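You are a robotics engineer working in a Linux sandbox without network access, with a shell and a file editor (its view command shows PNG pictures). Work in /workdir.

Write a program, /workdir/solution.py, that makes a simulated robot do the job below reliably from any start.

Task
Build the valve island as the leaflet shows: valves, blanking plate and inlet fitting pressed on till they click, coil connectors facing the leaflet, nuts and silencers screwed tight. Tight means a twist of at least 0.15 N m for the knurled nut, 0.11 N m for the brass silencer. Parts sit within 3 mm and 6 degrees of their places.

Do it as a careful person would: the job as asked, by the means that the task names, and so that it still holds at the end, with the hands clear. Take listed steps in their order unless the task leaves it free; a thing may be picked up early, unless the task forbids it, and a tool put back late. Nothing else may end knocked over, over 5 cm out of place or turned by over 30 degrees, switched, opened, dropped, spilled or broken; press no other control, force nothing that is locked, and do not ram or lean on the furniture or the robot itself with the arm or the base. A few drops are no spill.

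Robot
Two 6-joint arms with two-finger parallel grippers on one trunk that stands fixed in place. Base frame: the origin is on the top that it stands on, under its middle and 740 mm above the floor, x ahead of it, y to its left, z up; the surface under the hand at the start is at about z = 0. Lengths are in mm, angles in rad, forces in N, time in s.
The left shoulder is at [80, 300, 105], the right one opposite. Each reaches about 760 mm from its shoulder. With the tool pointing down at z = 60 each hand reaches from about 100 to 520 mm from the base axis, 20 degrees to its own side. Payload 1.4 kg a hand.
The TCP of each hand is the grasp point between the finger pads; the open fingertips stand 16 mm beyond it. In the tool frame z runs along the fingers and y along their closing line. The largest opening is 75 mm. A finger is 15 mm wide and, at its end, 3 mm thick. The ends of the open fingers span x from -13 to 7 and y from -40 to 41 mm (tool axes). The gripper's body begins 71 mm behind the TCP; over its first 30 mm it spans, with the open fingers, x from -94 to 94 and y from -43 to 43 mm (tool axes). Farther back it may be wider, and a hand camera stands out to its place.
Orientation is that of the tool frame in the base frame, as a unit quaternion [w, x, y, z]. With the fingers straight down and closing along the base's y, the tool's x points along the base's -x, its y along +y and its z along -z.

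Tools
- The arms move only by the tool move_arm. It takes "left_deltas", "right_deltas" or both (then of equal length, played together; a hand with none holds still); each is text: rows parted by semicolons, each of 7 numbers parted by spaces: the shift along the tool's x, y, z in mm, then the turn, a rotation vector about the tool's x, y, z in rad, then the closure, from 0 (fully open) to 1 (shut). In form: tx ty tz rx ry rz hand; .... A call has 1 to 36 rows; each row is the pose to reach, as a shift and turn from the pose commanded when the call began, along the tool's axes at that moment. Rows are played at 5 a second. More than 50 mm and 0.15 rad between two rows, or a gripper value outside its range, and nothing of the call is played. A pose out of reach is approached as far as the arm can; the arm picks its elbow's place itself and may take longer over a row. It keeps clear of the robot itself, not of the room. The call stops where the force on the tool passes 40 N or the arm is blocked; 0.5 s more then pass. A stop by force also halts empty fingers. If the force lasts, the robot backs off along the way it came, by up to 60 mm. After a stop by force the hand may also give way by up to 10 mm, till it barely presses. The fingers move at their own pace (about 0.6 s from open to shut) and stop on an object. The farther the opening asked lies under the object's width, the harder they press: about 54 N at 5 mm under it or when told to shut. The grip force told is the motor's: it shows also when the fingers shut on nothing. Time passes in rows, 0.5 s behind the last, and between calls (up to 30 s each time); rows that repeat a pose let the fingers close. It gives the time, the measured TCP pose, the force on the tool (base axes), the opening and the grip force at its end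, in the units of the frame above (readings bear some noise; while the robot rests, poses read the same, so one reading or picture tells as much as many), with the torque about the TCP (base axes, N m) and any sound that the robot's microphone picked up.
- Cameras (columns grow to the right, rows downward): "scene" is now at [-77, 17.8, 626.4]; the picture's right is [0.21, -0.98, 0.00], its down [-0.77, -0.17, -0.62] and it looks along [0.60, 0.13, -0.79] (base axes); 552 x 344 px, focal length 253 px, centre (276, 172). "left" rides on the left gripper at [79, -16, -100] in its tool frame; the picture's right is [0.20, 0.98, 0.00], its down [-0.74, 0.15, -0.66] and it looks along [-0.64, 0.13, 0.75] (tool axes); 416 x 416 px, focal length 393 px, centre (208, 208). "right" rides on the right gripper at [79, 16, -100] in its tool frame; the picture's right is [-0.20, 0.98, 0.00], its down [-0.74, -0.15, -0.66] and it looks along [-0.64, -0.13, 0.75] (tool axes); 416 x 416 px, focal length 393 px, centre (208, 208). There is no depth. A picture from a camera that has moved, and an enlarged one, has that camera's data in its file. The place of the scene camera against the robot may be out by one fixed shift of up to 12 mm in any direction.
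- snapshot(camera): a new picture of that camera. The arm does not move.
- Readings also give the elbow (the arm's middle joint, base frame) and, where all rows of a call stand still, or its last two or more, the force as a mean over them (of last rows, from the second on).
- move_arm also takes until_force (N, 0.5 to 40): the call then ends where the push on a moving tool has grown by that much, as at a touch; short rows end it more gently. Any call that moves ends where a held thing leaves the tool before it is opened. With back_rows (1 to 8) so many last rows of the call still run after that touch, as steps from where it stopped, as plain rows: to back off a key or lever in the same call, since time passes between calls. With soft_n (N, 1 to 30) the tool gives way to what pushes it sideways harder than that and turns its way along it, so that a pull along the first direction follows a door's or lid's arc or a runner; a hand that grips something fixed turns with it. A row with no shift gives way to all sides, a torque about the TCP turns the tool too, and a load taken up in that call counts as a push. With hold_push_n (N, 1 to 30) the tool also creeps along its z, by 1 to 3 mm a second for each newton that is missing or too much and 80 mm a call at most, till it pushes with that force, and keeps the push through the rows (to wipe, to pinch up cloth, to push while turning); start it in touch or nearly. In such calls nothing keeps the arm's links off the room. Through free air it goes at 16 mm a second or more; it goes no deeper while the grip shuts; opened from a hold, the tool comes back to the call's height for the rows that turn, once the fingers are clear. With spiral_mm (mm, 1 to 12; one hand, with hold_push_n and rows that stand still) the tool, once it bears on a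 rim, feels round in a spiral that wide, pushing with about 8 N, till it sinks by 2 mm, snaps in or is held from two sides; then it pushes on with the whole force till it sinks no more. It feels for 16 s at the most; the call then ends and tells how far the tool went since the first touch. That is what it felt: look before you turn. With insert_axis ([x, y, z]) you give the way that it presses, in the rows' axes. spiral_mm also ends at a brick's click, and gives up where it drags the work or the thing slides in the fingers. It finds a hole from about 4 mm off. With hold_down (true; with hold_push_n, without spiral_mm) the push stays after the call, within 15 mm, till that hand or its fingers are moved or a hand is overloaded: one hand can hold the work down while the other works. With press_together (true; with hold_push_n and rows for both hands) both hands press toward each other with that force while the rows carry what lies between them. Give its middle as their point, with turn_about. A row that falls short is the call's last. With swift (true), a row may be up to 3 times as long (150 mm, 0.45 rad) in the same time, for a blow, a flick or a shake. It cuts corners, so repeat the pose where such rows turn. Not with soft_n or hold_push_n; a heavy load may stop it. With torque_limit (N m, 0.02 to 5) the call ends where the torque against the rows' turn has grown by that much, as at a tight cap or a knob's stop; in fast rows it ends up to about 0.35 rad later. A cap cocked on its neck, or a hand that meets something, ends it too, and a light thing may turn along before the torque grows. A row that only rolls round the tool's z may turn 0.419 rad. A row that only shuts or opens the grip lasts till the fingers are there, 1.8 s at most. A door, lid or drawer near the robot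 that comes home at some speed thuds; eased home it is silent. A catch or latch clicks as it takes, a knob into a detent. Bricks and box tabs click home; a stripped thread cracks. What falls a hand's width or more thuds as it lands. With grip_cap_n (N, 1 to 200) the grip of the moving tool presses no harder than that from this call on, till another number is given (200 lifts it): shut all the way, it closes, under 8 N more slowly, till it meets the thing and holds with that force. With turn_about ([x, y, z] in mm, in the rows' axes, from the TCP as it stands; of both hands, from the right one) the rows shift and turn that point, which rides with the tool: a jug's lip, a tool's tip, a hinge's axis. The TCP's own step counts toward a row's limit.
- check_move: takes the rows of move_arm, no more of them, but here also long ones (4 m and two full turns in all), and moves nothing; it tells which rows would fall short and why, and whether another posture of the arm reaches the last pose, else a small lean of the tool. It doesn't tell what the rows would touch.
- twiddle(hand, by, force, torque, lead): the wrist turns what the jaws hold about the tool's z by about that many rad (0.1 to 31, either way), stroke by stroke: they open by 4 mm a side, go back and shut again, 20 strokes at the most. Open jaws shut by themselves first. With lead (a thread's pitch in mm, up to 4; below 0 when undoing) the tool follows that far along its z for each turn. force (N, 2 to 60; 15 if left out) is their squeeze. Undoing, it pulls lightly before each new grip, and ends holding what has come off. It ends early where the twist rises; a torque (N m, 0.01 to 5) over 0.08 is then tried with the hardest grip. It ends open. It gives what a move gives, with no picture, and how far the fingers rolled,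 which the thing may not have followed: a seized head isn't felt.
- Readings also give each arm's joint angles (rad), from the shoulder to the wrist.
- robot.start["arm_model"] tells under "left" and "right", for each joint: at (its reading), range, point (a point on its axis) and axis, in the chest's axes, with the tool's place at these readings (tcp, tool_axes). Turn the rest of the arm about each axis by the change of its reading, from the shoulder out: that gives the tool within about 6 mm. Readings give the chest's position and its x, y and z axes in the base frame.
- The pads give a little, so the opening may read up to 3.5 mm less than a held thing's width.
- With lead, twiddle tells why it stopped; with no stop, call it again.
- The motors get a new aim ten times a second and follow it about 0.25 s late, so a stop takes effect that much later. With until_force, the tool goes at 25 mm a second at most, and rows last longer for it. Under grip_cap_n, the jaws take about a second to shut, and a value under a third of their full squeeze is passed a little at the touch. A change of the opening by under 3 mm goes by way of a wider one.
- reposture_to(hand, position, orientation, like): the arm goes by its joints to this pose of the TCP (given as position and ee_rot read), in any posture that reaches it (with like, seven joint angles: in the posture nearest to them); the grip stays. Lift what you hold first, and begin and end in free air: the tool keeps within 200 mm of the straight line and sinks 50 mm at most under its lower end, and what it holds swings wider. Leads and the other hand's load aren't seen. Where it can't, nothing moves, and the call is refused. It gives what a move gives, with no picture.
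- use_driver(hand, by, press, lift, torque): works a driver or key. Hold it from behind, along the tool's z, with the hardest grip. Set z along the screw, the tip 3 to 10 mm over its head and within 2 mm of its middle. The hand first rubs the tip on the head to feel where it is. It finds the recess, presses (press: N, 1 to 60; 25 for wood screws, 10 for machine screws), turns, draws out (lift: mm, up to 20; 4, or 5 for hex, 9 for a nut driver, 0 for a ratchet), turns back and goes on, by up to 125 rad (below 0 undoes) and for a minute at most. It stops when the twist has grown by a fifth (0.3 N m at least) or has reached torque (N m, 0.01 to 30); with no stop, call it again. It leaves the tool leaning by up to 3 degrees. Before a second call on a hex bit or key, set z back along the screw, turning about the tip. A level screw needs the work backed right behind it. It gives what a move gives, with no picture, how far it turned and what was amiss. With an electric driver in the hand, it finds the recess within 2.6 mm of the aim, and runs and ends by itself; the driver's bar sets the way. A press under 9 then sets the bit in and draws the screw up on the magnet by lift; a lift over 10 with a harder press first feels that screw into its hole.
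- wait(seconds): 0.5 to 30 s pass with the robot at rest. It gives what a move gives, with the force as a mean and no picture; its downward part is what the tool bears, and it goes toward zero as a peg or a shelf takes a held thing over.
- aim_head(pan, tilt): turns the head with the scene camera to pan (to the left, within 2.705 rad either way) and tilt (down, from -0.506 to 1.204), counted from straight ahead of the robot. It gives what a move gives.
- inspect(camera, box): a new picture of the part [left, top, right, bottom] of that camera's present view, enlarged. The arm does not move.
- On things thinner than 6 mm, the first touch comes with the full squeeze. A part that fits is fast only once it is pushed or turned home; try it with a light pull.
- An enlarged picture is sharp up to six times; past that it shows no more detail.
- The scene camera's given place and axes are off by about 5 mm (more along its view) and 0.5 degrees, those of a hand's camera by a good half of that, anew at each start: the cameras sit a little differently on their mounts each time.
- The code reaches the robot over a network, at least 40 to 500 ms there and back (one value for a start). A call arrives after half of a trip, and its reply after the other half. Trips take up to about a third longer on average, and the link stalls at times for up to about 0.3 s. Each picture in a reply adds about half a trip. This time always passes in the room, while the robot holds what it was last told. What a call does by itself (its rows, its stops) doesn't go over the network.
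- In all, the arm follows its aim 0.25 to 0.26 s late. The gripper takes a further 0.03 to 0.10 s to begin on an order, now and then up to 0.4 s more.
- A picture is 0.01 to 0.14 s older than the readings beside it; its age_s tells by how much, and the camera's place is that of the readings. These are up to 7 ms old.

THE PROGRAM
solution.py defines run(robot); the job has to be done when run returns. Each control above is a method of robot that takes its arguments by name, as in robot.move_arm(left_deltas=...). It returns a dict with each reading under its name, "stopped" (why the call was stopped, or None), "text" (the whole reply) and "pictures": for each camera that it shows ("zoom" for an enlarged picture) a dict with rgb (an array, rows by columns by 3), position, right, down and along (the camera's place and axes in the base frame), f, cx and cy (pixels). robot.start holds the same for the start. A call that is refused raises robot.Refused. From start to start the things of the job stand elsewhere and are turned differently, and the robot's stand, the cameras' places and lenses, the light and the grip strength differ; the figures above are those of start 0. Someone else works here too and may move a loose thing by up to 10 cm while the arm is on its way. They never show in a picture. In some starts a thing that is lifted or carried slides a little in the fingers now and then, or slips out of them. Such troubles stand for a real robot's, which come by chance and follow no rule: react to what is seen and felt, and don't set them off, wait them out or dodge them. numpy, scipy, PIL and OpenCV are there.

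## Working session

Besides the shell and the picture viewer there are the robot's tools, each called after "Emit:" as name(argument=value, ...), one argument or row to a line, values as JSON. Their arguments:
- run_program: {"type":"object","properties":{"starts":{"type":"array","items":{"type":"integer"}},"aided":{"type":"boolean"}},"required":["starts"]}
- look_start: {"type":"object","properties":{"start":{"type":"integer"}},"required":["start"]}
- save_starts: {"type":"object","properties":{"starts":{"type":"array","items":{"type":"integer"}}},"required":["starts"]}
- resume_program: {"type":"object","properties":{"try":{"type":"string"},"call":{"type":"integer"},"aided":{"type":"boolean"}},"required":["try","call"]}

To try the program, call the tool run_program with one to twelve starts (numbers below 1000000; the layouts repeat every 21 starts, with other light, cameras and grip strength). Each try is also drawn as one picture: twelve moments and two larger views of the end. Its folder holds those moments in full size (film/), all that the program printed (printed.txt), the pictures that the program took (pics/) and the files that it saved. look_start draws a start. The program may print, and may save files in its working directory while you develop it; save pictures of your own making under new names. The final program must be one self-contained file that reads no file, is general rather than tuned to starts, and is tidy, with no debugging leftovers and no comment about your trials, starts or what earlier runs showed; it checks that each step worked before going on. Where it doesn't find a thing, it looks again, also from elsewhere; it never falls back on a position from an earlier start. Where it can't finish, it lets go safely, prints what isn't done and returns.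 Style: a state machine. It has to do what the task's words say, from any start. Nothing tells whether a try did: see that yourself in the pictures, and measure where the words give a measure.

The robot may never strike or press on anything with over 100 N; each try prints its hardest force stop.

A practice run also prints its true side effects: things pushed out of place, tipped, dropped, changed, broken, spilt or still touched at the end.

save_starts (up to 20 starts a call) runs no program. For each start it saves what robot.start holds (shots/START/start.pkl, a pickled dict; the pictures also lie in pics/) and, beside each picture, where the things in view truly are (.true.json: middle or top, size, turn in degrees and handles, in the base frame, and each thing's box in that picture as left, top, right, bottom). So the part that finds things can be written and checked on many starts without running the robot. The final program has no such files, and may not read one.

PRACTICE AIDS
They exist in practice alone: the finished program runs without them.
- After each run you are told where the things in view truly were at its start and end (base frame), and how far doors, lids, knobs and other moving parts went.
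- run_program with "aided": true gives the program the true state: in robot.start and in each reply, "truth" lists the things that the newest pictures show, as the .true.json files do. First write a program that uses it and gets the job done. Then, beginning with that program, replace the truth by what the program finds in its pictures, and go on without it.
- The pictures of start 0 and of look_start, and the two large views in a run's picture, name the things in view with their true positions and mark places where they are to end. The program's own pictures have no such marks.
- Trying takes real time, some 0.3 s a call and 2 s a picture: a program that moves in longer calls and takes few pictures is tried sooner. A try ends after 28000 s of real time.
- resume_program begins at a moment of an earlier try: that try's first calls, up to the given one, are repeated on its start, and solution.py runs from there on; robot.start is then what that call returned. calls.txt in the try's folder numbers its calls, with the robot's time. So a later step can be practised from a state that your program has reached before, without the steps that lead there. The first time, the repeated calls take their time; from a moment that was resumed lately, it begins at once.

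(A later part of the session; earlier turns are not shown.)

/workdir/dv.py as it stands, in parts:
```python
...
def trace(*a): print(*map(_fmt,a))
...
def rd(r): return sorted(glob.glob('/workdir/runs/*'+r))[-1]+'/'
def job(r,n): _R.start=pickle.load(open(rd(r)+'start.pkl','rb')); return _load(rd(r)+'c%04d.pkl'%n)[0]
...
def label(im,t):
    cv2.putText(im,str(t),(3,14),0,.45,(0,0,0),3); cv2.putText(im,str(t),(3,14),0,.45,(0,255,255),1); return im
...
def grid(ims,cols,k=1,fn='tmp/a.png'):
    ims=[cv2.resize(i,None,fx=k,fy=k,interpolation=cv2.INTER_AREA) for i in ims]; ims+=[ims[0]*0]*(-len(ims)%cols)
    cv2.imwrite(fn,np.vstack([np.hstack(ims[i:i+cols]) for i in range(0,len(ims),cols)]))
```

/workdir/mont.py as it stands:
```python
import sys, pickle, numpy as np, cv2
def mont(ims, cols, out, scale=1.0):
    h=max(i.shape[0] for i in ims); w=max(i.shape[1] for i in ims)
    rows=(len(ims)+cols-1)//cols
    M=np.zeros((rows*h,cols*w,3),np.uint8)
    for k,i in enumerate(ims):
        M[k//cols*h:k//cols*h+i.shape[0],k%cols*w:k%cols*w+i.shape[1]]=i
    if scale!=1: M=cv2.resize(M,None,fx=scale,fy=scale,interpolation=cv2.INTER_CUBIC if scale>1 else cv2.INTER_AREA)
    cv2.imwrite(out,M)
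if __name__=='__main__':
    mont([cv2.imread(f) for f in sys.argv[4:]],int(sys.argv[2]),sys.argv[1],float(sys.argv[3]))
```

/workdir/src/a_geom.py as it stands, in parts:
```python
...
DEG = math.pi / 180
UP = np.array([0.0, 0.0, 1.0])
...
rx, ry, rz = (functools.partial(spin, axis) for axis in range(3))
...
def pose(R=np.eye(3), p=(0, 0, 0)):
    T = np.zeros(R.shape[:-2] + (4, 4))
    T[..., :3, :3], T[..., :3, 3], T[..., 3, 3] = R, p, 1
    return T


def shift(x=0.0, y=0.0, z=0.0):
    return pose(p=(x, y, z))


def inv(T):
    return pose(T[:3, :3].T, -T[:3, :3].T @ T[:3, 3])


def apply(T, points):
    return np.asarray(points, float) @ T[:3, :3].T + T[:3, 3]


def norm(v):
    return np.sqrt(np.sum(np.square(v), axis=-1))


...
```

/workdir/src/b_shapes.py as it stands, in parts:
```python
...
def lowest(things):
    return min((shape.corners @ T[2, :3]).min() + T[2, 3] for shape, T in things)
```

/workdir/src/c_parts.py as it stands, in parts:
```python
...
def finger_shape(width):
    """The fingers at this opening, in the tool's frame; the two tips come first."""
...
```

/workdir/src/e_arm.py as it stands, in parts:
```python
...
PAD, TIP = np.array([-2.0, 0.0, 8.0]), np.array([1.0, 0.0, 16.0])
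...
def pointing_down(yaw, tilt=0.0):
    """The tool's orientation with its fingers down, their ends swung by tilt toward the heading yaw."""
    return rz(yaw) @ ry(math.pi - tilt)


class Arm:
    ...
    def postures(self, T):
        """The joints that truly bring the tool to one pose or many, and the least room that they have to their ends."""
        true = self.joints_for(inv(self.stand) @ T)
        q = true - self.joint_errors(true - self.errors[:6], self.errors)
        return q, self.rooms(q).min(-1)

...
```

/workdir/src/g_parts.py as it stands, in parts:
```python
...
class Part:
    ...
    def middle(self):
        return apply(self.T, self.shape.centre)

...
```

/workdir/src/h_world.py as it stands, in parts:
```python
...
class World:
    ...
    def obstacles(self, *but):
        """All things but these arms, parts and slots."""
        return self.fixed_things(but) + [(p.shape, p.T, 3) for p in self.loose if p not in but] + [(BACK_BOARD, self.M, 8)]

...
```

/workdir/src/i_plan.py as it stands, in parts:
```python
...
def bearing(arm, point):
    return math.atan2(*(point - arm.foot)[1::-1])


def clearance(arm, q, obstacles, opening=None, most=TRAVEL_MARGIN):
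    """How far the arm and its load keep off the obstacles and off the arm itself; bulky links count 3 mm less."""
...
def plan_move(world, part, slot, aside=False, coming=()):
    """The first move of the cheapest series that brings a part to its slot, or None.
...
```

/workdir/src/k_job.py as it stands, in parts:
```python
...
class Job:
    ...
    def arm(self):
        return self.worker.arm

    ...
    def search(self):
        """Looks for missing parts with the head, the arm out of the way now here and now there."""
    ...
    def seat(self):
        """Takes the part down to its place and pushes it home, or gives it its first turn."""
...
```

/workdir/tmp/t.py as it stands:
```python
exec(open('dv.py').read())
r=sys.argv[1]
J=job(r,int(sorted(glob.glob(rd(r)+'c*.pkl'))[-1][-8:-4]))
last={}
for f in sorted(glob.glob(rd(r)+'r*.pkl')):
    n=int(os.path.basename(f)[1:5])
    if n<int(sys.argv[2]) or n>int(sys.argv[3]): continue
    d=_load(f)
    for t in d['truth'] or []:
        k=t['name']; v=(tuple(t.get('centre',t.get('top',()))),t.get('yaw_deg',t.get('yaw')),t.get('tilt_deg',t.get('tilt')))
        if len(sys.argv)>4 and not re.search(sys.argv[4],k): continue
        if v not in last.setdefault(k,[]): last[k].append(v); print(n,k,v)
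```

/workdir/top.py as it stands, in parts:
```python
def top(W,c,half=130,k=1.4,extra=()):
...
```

```bash
cd /workdir && ./lf 042_start128 1280 1387 '^settled'; cat > tmp/w.py <<'E'
exec(open("dv.py").read())
J=job('042_start128',1375); W=J.world; arm=J.arm; slot=J.slot; w=J.worker
centre = apply(w.local @ slot.seat, (slot.thread.grip_height + 8) * UP)
stack = [s for s in W.slots if s.seat[0, 3] == slot.seat[0, 3]]
obs=W.obstacles(arm,*stack)
for p in W.loose: trace(p.kind,p.quality,apply(inv(W.M),p.middle),p.stray)
hand = pose(pointing_down(0, 0)) @ shift(*-PAD); hand = shift(z=-lowest([(finger_shape(35), hand)])) @ hand
tools = np.array([pose(rz(bearing(arm, centre) + a * DEG), centre) for a in np.arange(105, -106, -30)]) @ hand
q,room=arm.postures(tools); trace(arm.side,arm.errors[:6]/DEG,room/DEG,q[3]/DEG,[clearance(arm,x,obs,35,3) for x in q])
E
./py tmp/w.py
```

```text
== 1284 t2073 VERIFY red valve;island 0.90 182 [0.3 1.4 1.4 0.2 -0.2 0];seated 0.82 0.84 327 [0.1 0 0.9 -1.0 -1.0 -0.8]
 1286 t2073 CHOOSE red valve
 1286 t2073 VERIFY nut on the red valve;island 0.89 332 [0.6 1.0 1.0 0.1 -0.4 0.0];seated 0.95 0.91 245 [-0.2 -0.1 0.7 0.4 -0.3 2.7]
 1288 t2073 CHOOSE nut on the red valve
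 1288 t2073 EXAMINE nut on the green valve;  !1289 every row is in reach;examine nut ((0.38 [0.8 0.6 0.0 0 0.0 0.0]))
 1292 t2080 CHOOSE nut on the green valve;  !1293 every row is in reach
 1294 t2087 FETCH nut on the green valve;fetch left nut tilt -50.01 width 22 40 4.48 True;  !1296 every row is in reach;locate 0.88 [-6.7 -2.2 2.4 -0.4 0.3 0.5];load astray 0.38;load 0.44 [-10.9 -0.8 -12.7 0.2 15.3 -0.4] 21.50;TROUBLE the nut is not held as it should be
 1315 t2118 RECOVER nut on the green valve;  !1317 heard: pop
 1317 t2121 INSERT nut on the green valve;  !1318 every row is in reach;sight 0.78 229 [-0.1 1.0 -4.7 -0.6 -0.1 -0.3];load 0.96 [0.1 -1.1 0.8 0.1 1.3 -0.1] 21.50;island 0.78 233 [-0.3 -0.3 2.5 0.1 0.2 -0.2];load 0.93 [0.1 -1.5 -0.1 0.1 0.0 -0.3] 21.50;island 0.82 172 [0 -0.1 2.0 0 0.1 -0.3];dipped 3.40 [-0.5 -0.8 6.6 -0.1 0.4 0.0]
 1342 t2156 SEAT nut on the green valve;first stroke 30.00 7.27
 1347 t2164 CHOOSE nut on the green valve
 1347 t2164 VERIFY red valve;  !1348 every row is in reach;sight 0.89 253 [3.9 3.3 -1.6 -0.4 0.2 0.3];island 0.93 239 [-3.0 -1.8 0.5 0.2 -0.1 -0.2];seated 0.92 0.91 223 [0 0.0 1.5 -1.2 1.2 1.3]
 1352 t2169 PRESS red valve;  !1354 every row is in reach;  !1360 heard: snap;pressed [-0.6 3.2 -2.4] True
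 1362 t2187 VERIFY red valve;island 0.94 304 [-2.4 -1.2 0.3 0 -0.1 0.0];seated 0.96 0.94 174 [-0.1 0.0 0.2 0.0 0.2 0.2]
 1364 t2187 CHOOSE red valve
 1364 t2187 VERIFY coil on the green valve;  !1365 every row is in reach;sight 0.90 315 [-0.8 3.2 -3.4 -1.2 -1.2 0.7];island 0.95 320 [-1.9 -1.1 1.3 0 0.2 0];seated 0.71 0.67 313 [0.0 -0.1 -0.7 -0.1 0.1 -0.9]
 1370 t2194 CHOOSE coil on the green valve
 1370 t2194 VERIFY nut on the green valve;  !1371 every row is in reach;sight 0.94 199 [0.4 -0.3 -0.8 -0.1 0.3 -0.3];island 0.93 201 [0.3 0.6 0.6 0.1 -0.1 0.2];seated 0.82 0.91 277 [0.1 0.2 7.6 -1.4 -0.7 -7.4]
 1375 t2198 SCREW nut on the green valve;TROUBLE no room to turn
 1375 t2198 RECOVER nut on the green valve
 1376 t2200 CHOOSE nut on the green valve
 1376 t2200 VERIFY nut on the green valve;  !1377 every row is in reach;sight 0.88 200 [-1.4 1.8 -1.7 -0.7 -0.4 0];island 0.92 214 [-0.3 0.7 0.8 -0.1 -0.1 0.2];seated 0.86 0.91 275 [0 0.1 7.5 -1.3 -0.8 -6.8]
 1381 t2202 SCREW nut on the green valve;TROUBLE no room to turn
 1381 t2202 RECOVER nut on the green valve
 1382 t2205 CHOOSE nut on the green valve
 1382 t2205 VERIFY nut on the green valve;  !1383 every row is in reach;sight 0.88 198 [-1.3 0.8 -1.6 -0.5 -0.5 -0.1];island 0.91 202 [0.5 0 0.7 0.1 0.0 0.2];seated 0.83 0.91 277 [0 0.2 6.9 -1.8 -1.1 -7.3];
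nut 0.55 [401.1 -100.7 7.8] False
left [-0.4 -0.8 -0.5 -0.7 -0.3 -0.2] [-16.1 -15.2 -14.5 -14.1 -14.1 -14.5 -15.2 -16.2] [-53.7 65.6 14.3 101.5 0.1 -13.0] (-4.88 -3.97 -7.79 -8.84 -10.99 -7.47 -10.04 -5.32)
```

```bash
cd /workdir && sed -i 's/\^at grip/every row is in\\|^at grip/' lf && grep -n "hemmed\|^confirm" runs/042_start145/log.txt | head -20 | cut -c1-90; ./lf 042_start145 1055 1076; echo; grep -n "hemmed\|^confirm" runs/042_start132/log.txt | cut -c1-90 | head -40; ./py tmp/t.py 042_start145 0 1100 nut | cut -c1-150 | head -30
```

```text
34:confirm nut 0.14 [420.8 -149.9 7.8] 0.93 105
43:hemmed in nut [420.7 -149.8 7.9]
50:hemmed in nut [421.2 -149.8 7.9]
51:hemmed in coil [747.7 -153.4 14.0]
58:hemmed in coil [752.5 -153.3 14.0]
79:hemmed in nut [778.6 -269.2 7.7]
87:hemmed in nut [779.4 -267.8 7.6]
1574:confirm nut 0.39 [420.2 -150.2 8.0] 0.97 195
== 1066 t1701 CHOOSE nut on the green valve
 1066 t1701 VERIFY nut on the green valve;island 0.88 482 [-0.5 0.0 0.1 -0.1 -0.4 0.3];seated 0.93 0.90 257 [-0.4 -0.1 0.9 -0.4 -1.1 1.8]
 1068 t1701 CHOOSE nut on the green valve;TROUBLE the nut can't be got at
 1068 t1701 RECOVER nut on the yellow valve
 1069 t1733 EXAMINE nut on the yellow valve;examine nut ((0.51 [-1.0 -0.3 0.0 0 0.0 0]))
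 1072 t1741 CHOOSE nut on the yellow valve;TROUBLE the nut can't be got at
 1072 t1741 RECOVER nut on the yellow valve
 1073 t1772 EXAMINE nut on the yellow valve;examine nut ((0.50 [0.4 -0.4 0.0 0 0.0 -0.4]));

74:confirm nut 0.10 [4.6 -410.3 7.8] 0.38 8
99:confirm nut 0.18 [342.0 365.4 7.7] 0.91 99
132:hemmed in coil [141.0 268.2 13.9]
139:hemmed in coil [143.5 267.2 13.9]
160:hemmed in nut [341.9 365.0 8.0]
170:hemmed in nut [343.6 366.5 8.0]
1417:confirm nut 0.10 [343.2 365.2 8.0] 0.89 56
2251:confirm nut 0.23 [343.1 365.4 7.8] 0.90 94
47 knurled nut ((355.0, 102.0, 8.0), -32.0, 0)
47 knurled nut ((768.0, -265.0, 8.0), -151.0, 0)
47 knurled nut ((575.0, -217.0, 8.0), 71.0, 0)
54 knurled nut ((419.0, -151.0, 8.0), -26.0, 0)
109 knurled nut ((644.0, -403.0, 8.0), -144.0, 0)
745 knurled nut ((356.0, 103.0, 34.0), -31.0, 0)
749 knurled nut ((280.0, -51.0, 123.0), -16.0, 2)
764 knurled nut ((279.0, -54.0, 121.0), -16.0, 1)
778 knurled nut ((281.0, -52.0, 111.0), 173.0, 2)
791 knurled nut ((279.0, -54.0, 111.0), 173.0, 0)
844 knurled nut ((279.0, -54.0, 104.0), -39.0, 0)
878 knurled nut ((575.0, -216.0, 34.0), 71.0, 0)
882 knurled nut ((314.0, -88.0, 122.0), 160.0, 2)
889 knurled nut ((311.0, -86.0, 120.0), 161.0, 1)
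900 knurled nut ((313.0, -85.0, 111.0), -3.0, 2)
912 knurled nut ((311.0, -86.0, 111.0), -3.0, 0)
959 knurled nut ((313.0, -85.0, 105.0), 138.0, 2)
970 knurled nut ((311.0, -87.0, 104.0), 138.0, 0)
991 knurled nut ((645.0, -403.0, 26.0), -144.0, 0)
995 knurled nut ((378.0, -154.0, 121.0), -40.0, 2)
1003 knurled nut ((376.0, -152.0, 119.0), -39.0, 2)
1015 knurled nut ((376.0, -148.0, 112.0), -171.0, 2)
1067 knurled nut ((376.0, -150.0, 104.0), -66.0, 1)
```

```bash
cd /workdir && ./lf 042_start145 60 120 '^sight' | head -12; ./lf 042_start132 150 215 '^sight' | grep -A3 "hemmed in nut" | head; cat top.py; cat > tmp/w.py <<'E'
exec(open("dv.py").read()); exec(open('top.py').read())
ims=[]
for r,c in (('042_start145',(420,-150)),('042_start132',(342,365)),('042_start128',(440,-172)),('042_start128',(326,-59)),('042_start127',(303,41)),('042_start131',(485,-196))):
    L=open(rd(r)+'log.txt').read(); n=int(re.search(r'== (\d+) \S+ (FETCH silencer)',L)[1]); n0=int(re.search(r'== (\d+) \S+ CHOOSE',L)[1])
    J=job(r,n0); W=J.world; part=min(W.loose,key=lambda p:norm(p.middle[:2]-c)); trace(r,n0,part.kind,apply(inv(W.M),part.middle),'reach',[norm(part.middle-a.foot) for a in W.arms])
    for slot in [s for s in W.slots if s.kind=='nut'][:1]:
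        coming = [(s.shape, W.M @ s.seat, 4) for s in W.slots if not s.filled and s.step <= slot.step and s is not slot]
        for cm in (coming,()):
            m=plan_move(W,part,slot,True,cm)
            if m: T=m.source@m.grip; q,room=m.arm.postures(T); trace('  ',bool(cm),m.arm.side,m.arm is W.arms[0],'play',m.play,'tilt',math.asin(T[2,0])/DEG,'room',room/DEG,q/DEG,apply(inv(W.M),T[:3,3]+T[:3,2])-apply(inv(W.M),T[:3,3]))
            else: trace('  none')
    ims.append(label(top(W,part.middle,200,1),r))
grid(ims,3,.9)
E
./py tmp/w.py
```

```text
== 63 t65 SEARCH 
 63 t65 PEER 
 63 t65 CHOOSE ;hemmed in nut [420.7 -149.8 7.9]
 63 t65 EXAMINE silencer;examine nut ((0.25 [0.5 0 0 0.0 0.0 0.2]))
 66 t72 CHOOSE silencer;hemmed in nut [421.2 -149.8 7.9];hemmed in coil [747.7 -153.4 14.0]
 66 t72 EXAMINE silencer;examine coil ((0.89 [4.9 0.0 0.1 0.0 0 0.4]))
 69 t105 CHOOSE silencer;hemmed in coil [752.5 -153.3 14.0]
 69 t105 PUSH silencer;locate 0.89 [-6.9 -2.7 3.5 0.4 -0.3 -0.2];push coil 60.00 [9.3 68.3 45.9 8.1 -4.0 90.6] [-149.0 -133.5 0.0] True;touch [-2.2 -2.4 -0.9];pushed along [-150.4 -132.0 -3.7]
 82 t139 CHOOSE silencer;hemmed in nut [778.6 -269.2 7.7]
 82 t139 EXAMINE silencer;examine nut ((0.70 [0.8 1.5 -0.1 0 0 0.5]))
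 86 t145 CHOOSE silencer;hemmed in nut [779.4 -267.8 7.6]
 86 t145 PUSH silencer;locate 0.82 [-9.0 0.1 4.7 -0.9 -0.8 -3.1];push nut 60.00 [0.1 70.2 41.5 10.5 -4.0 70.5] [-134.8 -147.7 0.0] True;touch [-2.8 -0.6 -2.7];pushed along [-132.7 -141.6 -2.3]
 182 t205 CHOOSE silencer;hemmed in nut [341.9 365.0 8.0]
 182 t205 EXAMINE silencer;examine nut ((0.27 [1.7 1.5 0.0 0 0 0.1]))
 187 t219 CHOOSE silencer;hemmed in nut [343.6 366.5 8.0]
 187 t219 EXAMINE silencer;examine silencer ((0.92 [0.2 4.1 0.1 0 0 -0.2]))
 190 t246 CHOOSE silencer
 190 t246 FETCH silencer;fetch left silencer tilt 0.06 width 16 34 9.00 True;locate 0.87 [0.8 -0.7 1.9 -0.4 -0.6 -2.5];locate 0.89 [0.2 -0.3 0.2 -0.2 0 0.1];load 0.82 [-0.5 -0.7 0.5 0.1 -0.1 0.0] 15.40
def top(W,c,half=130,k=1.4,extra=()):
    n=int(2*half*k); im=np.full((n,n,3),255,'u1')
    def px(P): return np.c_[half-(P[:,1]-c[1]),half-(P[:,0]-c[0])]*k
    col={'blue':(255,0,0),'red':(0,0,255),'green':(0,160,0),'yellow':(0,200,220),'orange':(0,120,255),'azure':(255,160,0),'bronze':(0,90,160),'brass':(0,150,200)}
    for things,cc in((W.obstacles(*W.arms)+[(FOOT,shift(*a.foot)) for a in W.arms],None),(extra,(255,0,255))):
      for s,T,*_ in things:
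        for so in s.solids: cv2.polylines(im,[cv2.convexHull((px(apply(T,so.corners))*16).astype('i4'))],True,cc or col.get(so.colour,(60,60,60)),1,cv2.LINE_AA,4)
    for a,cc in zip(W.arms,((0,0,200),(180,180,180))):
        u=unit((a.foot-c)*[1,1,0]); p=px(np.array([c+u*half*.6,c+u*half*.95])).astype(int); cv2.arrowedLine(im,tuple(p[0]),tuple(p[1]),cc,2)
    return im
042_start145 63 nut [53.4 48.8 7.9] reach (390.85 576.65)
  none
  none
042_start132 166 nut [-70.1 48.7 8.0] reach (289.39 722.30)
  none
  none
042_start128 119 nut [92.5 51.1 7.7] reach (400.20 621.75)
  none
   False right True play 3.81 tilt 0.01 room 11.76 [20.1 41.6 70.9 71.4 -1.2 -25.9] [0.0 -0.0 -1.0]
042_start128 119 nut [-72.9 50.5 7.7] reach (352.28 457.83)
   True left False play 4.06 tilt -50.00 room 11.84 [-40.8 47.5 68.5 71.6 49.8 97.3] [-0.0 -0.8 -0.6]
   False right True play 3.44 tilt 0.00 room 16.38 [41.8 32.0 86.4 65.3 -1.4 -3.5] [0.0 -0.0 -1.0]
042_start127 82 nut [103.3 51.9 7.7] reach (367.42 423.37)
   True right False play 1.98 tilt 20.00 room 15.76 [39.3 38.3 83.2 62.5 -19.9 84.1] [0.0 -0.3 -0.9]
   False left True play 4.84 tilt -0.00 room 17.28 [-46.3 32.7 86.8 58.3 -0.0 -1.6] [-0.0 0.0 -1.0]
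042_start131 55 nut [29.6 67.2 7.8] reach (443.53 646.86)
   True right True play 6.17 tilt 0.01 room 8.42 [16.4 50.6 55.5 75.6 0.4 -27.1] [-0.0 -0.0 -1.0]
   False right True play 9.00 tilt 0.01 room 9.38 [17.5 48.7 59.1 74.1 0.4 -41.0] [-0.0 -0.0 -1.0]
```

```bash
cd /workdir && ./lf 042_start132 1030 1110 '^sight'; ./lf 042_start132 1280 1440 '^sight\|^island\|^settled'; ./py tmp/t.py 042_start132 1290 1440 nut | cut -c1-100; ./lf 042_start132 1716 1730 
```

```text
== 1031 t1498 VERIFY blue valve;island 0.96 79 [0.8 -2.1 -0.1 -0.1 -0.2 -0.2];island 0.96 177 [-0.3 -0.3 -0.9 0.1 0.0 0.0];seated 0.76 0.77 432 [-0.1 0.1 0.0 -0.1 0 -1.2]
 1038 t1502 CHOOSE blue valve
 1038 t1502 VERIFY nut on the blue valve;island 0.91 358 [-1.0 -0.7 0.2 -0.1 0.0 -0.2];seated 0.92 0.91 209 [-0.2 0.0 -0.1 1.0 -0.5 -0.2]
 1040 t1502 CHOOSE nut on the blue valve
 1040 t1502 FETCH nut on the red valve;fetch left nut tilt 20.02 width 22 40 2.20 True;locate 0.00 [0.0 0.0 0.0 0.0 0.0 0.0];TROUBLE the nut is not where it was
 1044 t1509 RECOVER nut on the red valve
 1046 t1512 EXAMINE nut on the red valve;confirm nut 0.10 [343.2 365.2 8.0] 0.89 56;examine nut ((0.10 [-0.4 -1.2 0 0.0 0.0 0.2]));stray nut 130 (0.59 [261.4 320.1 50.6] 77.57);stray nut 25 (0.48 [258.8 317.4 50.3] 65.26)
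 1072 t1560 CHOOSE nut on the red valve
 1072 t1560 FETCH nut on the red valve;fetch left nut tilt 20.02 width 22 40 1.71 True;locate 0.69 [-1.5 2.3 -0.2 0 0 0.1];TROUBLE the fingers did not close on the nut;
== 1284 t1943 VERIFY red valve;seated 0.83 0.78 419 [0.1 -0.1 -0.3 0.4 0.1 -1.0]
 1291 t1948 CHOOSE red valve
 1291 t1948 VERIFY nut on the red valve;seated 0.96 0.94 215 [0 -0.3 -0.2 1.1 -0.6 5.5]
 1293 t1948 CHOOSE nut on the red valve
 1293 t1948 EXAMINE nut on the green valve;examine nut ((0.79 [1.4 1.8 0.0 0 0 0.1]))
 1296 t1955 CHOOSE nut on the green valve
 1296 t1955 FETCH nut on the green valve;fetch left nut tilt -30.05 width 22 40 9.00 True;locate 0.95 [-2.2 0.6 3.4 -0.5 -0.4 3.4];load 0.90 [-0.9 -0.5 1.2 -0.1 -0.6 -0.1] 21.40
 1309 t1972 INSERT nut on the green valve;load 0.92 [0.3 -0.1 -0.4 0 0.1 -0.1] 21.40;load 0.95 [0 0 0.0 -0.1 0 -0.2] 21.40;dipped 1.32 [-0.4 0.3 8.7 -0.4 0.1 0]
 1326 t1993 SEAT nut on the green valve;first stroke 165.00 9.15
 1331 t2002 CHOOSE nut on the green valve
 1331 t2002 VERIFY coil on the green valve;seated 0.68 0.85 193 [-0.1 -0.1 -0.3 -0.7 -1.1 0.1]
 1333 t2002 CHOOSE coil on the green valve
 1333 t2002 VERIFY nut on the green valve;seated 0.49 0.53 269 [0 0.0 13.5 0.5 -0.3 -0.6];seated 0.28 0.25 242 [0 -0.1 -2.4 -0.4 -0.4 -3.9];seated 0.26 0.43 178 [0 0.0 -8.8 -0.1 0.0 17.1];seated 0.38 0.39 176 [-0.1 0 -11.1 0.7 -1.3 -1.1]
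 1350 t2017 SCREW nut on the green valve;strokes 210.00 0.00;stroke 01 0.00 [-0.8 1.6 0.4 0 0 0.6];TROUBLE the fingers did not close on the nut on the green valve
 1357 t2031 RECOVER nut on the green valve
 1359 t2033 CHOOSE nut on the green valve
 1359 t2033 VERIFY nut on the green valve;seated 0.36 0.65 148 [0 0.0 20.7 0.0 -0.3 11.7];seated 0.24 0.26 241 [0 -0.1 -2.2 -0.7 -0.5 -7.3];seated 0.24 0.38 177 [0.0 0.0 -8.8 0 0 9.2];seated 0.32 0.36 179 [-0.1 0.0 -10.5 0.3 -1.2 6.9]
 1377 t2049 SCREW nut on the green valve;strokes 210.00 0.00;stroke 0.02 0.00 [-0.2 1.0 0.7 0.0 -0.1 0.9];TROUBLE the fingers did not close on the nut on the green valve
 1384 t2062 RECOVER nut on the green valve
 1386 t2064 CHOOSE nut on the green valve
 1386 t2064 VERIFY nut on the green valve;seated 0.36 0.68 157 [0 0.0 19.2 0.1 -0.7 53.5];seated 0.26 0.26 242 [0 -0.1 -2.4 0.3 -0.7 5.3];seated 0.21 0.37 169 [-0.1 0 -10.1 0.2 -1.1 13.9];seated 0.34 0.31 177 [-0.1 0 -10.5 0.6 -1.3 -6.1]
 1404 t2081 SCREW nut on the green valve;strokes 210.00 0.00;stroke 0.03 0.00 [-0.6 0.5 -0.3 0 0 0.7];TROUBLE the fingers did not close on the nut on the green valve
 1411 t2095 RECOVER nut on the green valve
 1413 t2097 CHOOSE nut on the green valve
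 1413 t2097 VERIFY nut on the green valve;seated 0.42 0.56 165 [0.0 0 26.8 0.4 0.5 4.6];seated 0.27 0.24 241 [0 -0.1 -2.2 0.4 -0.9 -10.9];seated 0.24 0.39 176 [0 0.0 -8.6 -0.1 -0.1 13.9];seated 0.35 0.38 177 [-0.1 0.0 -10.6 0.5 -1.4 -7.5];TROUBLE the nut on the green valve is not in its place
 1431 t2113 RECOVER nut on the green valve
 1432 t2115 EXAMINE nut on the green valve;examine nut ();stray nut 130 (0.52 [259.2 361.3 76.5] 66.45);stray nut 25 (0.33 [265.9 364.0 77.1] 99.62);
1290 knurled nut ((484.0, -42.0, 8.0), 42.0, 0)
1290 knurled nut ((339.0, 372.0, 8.0), -49.0, 0)
1290 knurled nut ((309.0, 369.0, 104.0), 163.0, 0)
1290 knurled nut ((309.0, 415.0, 104.0), -99.0, 0)
1309 knurled nut ((482.0, -42.0, 25.0), 43.0, 1)
1313 knurled nut ((308.0, 274.0, 126.0), 162.0, 2)
1322 knurled nut ((308.0, 276.0, 121.0), 162.0, 2)
1332 knurled nut ((377.0, 231.0, 12.0), -170.0, 90)
1333 knurled nut ((341.0, 225.0, 12.0), 7.0, 90)
1334 knurled nut ((344.0, 225.0, 12.0), 2.0, 90)
1335 knurled nut ((346.0, 225.0, 12.0), 2.0, 90)
== 1716 t2546 CHOOSE nut on the green valve;TROUBLE the nut can't be got at
 1716 t2546 RECOVER nut on the yellow valve
 1717 t2576 EXAMINE nut on the yellow valve;confirm nut 0.23 [343.1 365.4 7.8] 0.90 94;examine nut ((0.42 [0.3 -1.4 0.1 0.1 0 -0.7]))
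 1721 t2579 CHOOSE nut on the yellow valve
 1721 t2579 FETCH nut on the yellow valve;fetch left nut tilt 20.02 width 22 40 1.46 True;  !1724 stopped in row 21 (left hand): the force on the tool passed its limit at 40 N (the readings ;TROUBLE the left arm was stopped: stopped in row 21 (left hand): the force on the tool passed its li
 1724 t2586 RECOVER nut on the yellow valve;stopped by hook;
```

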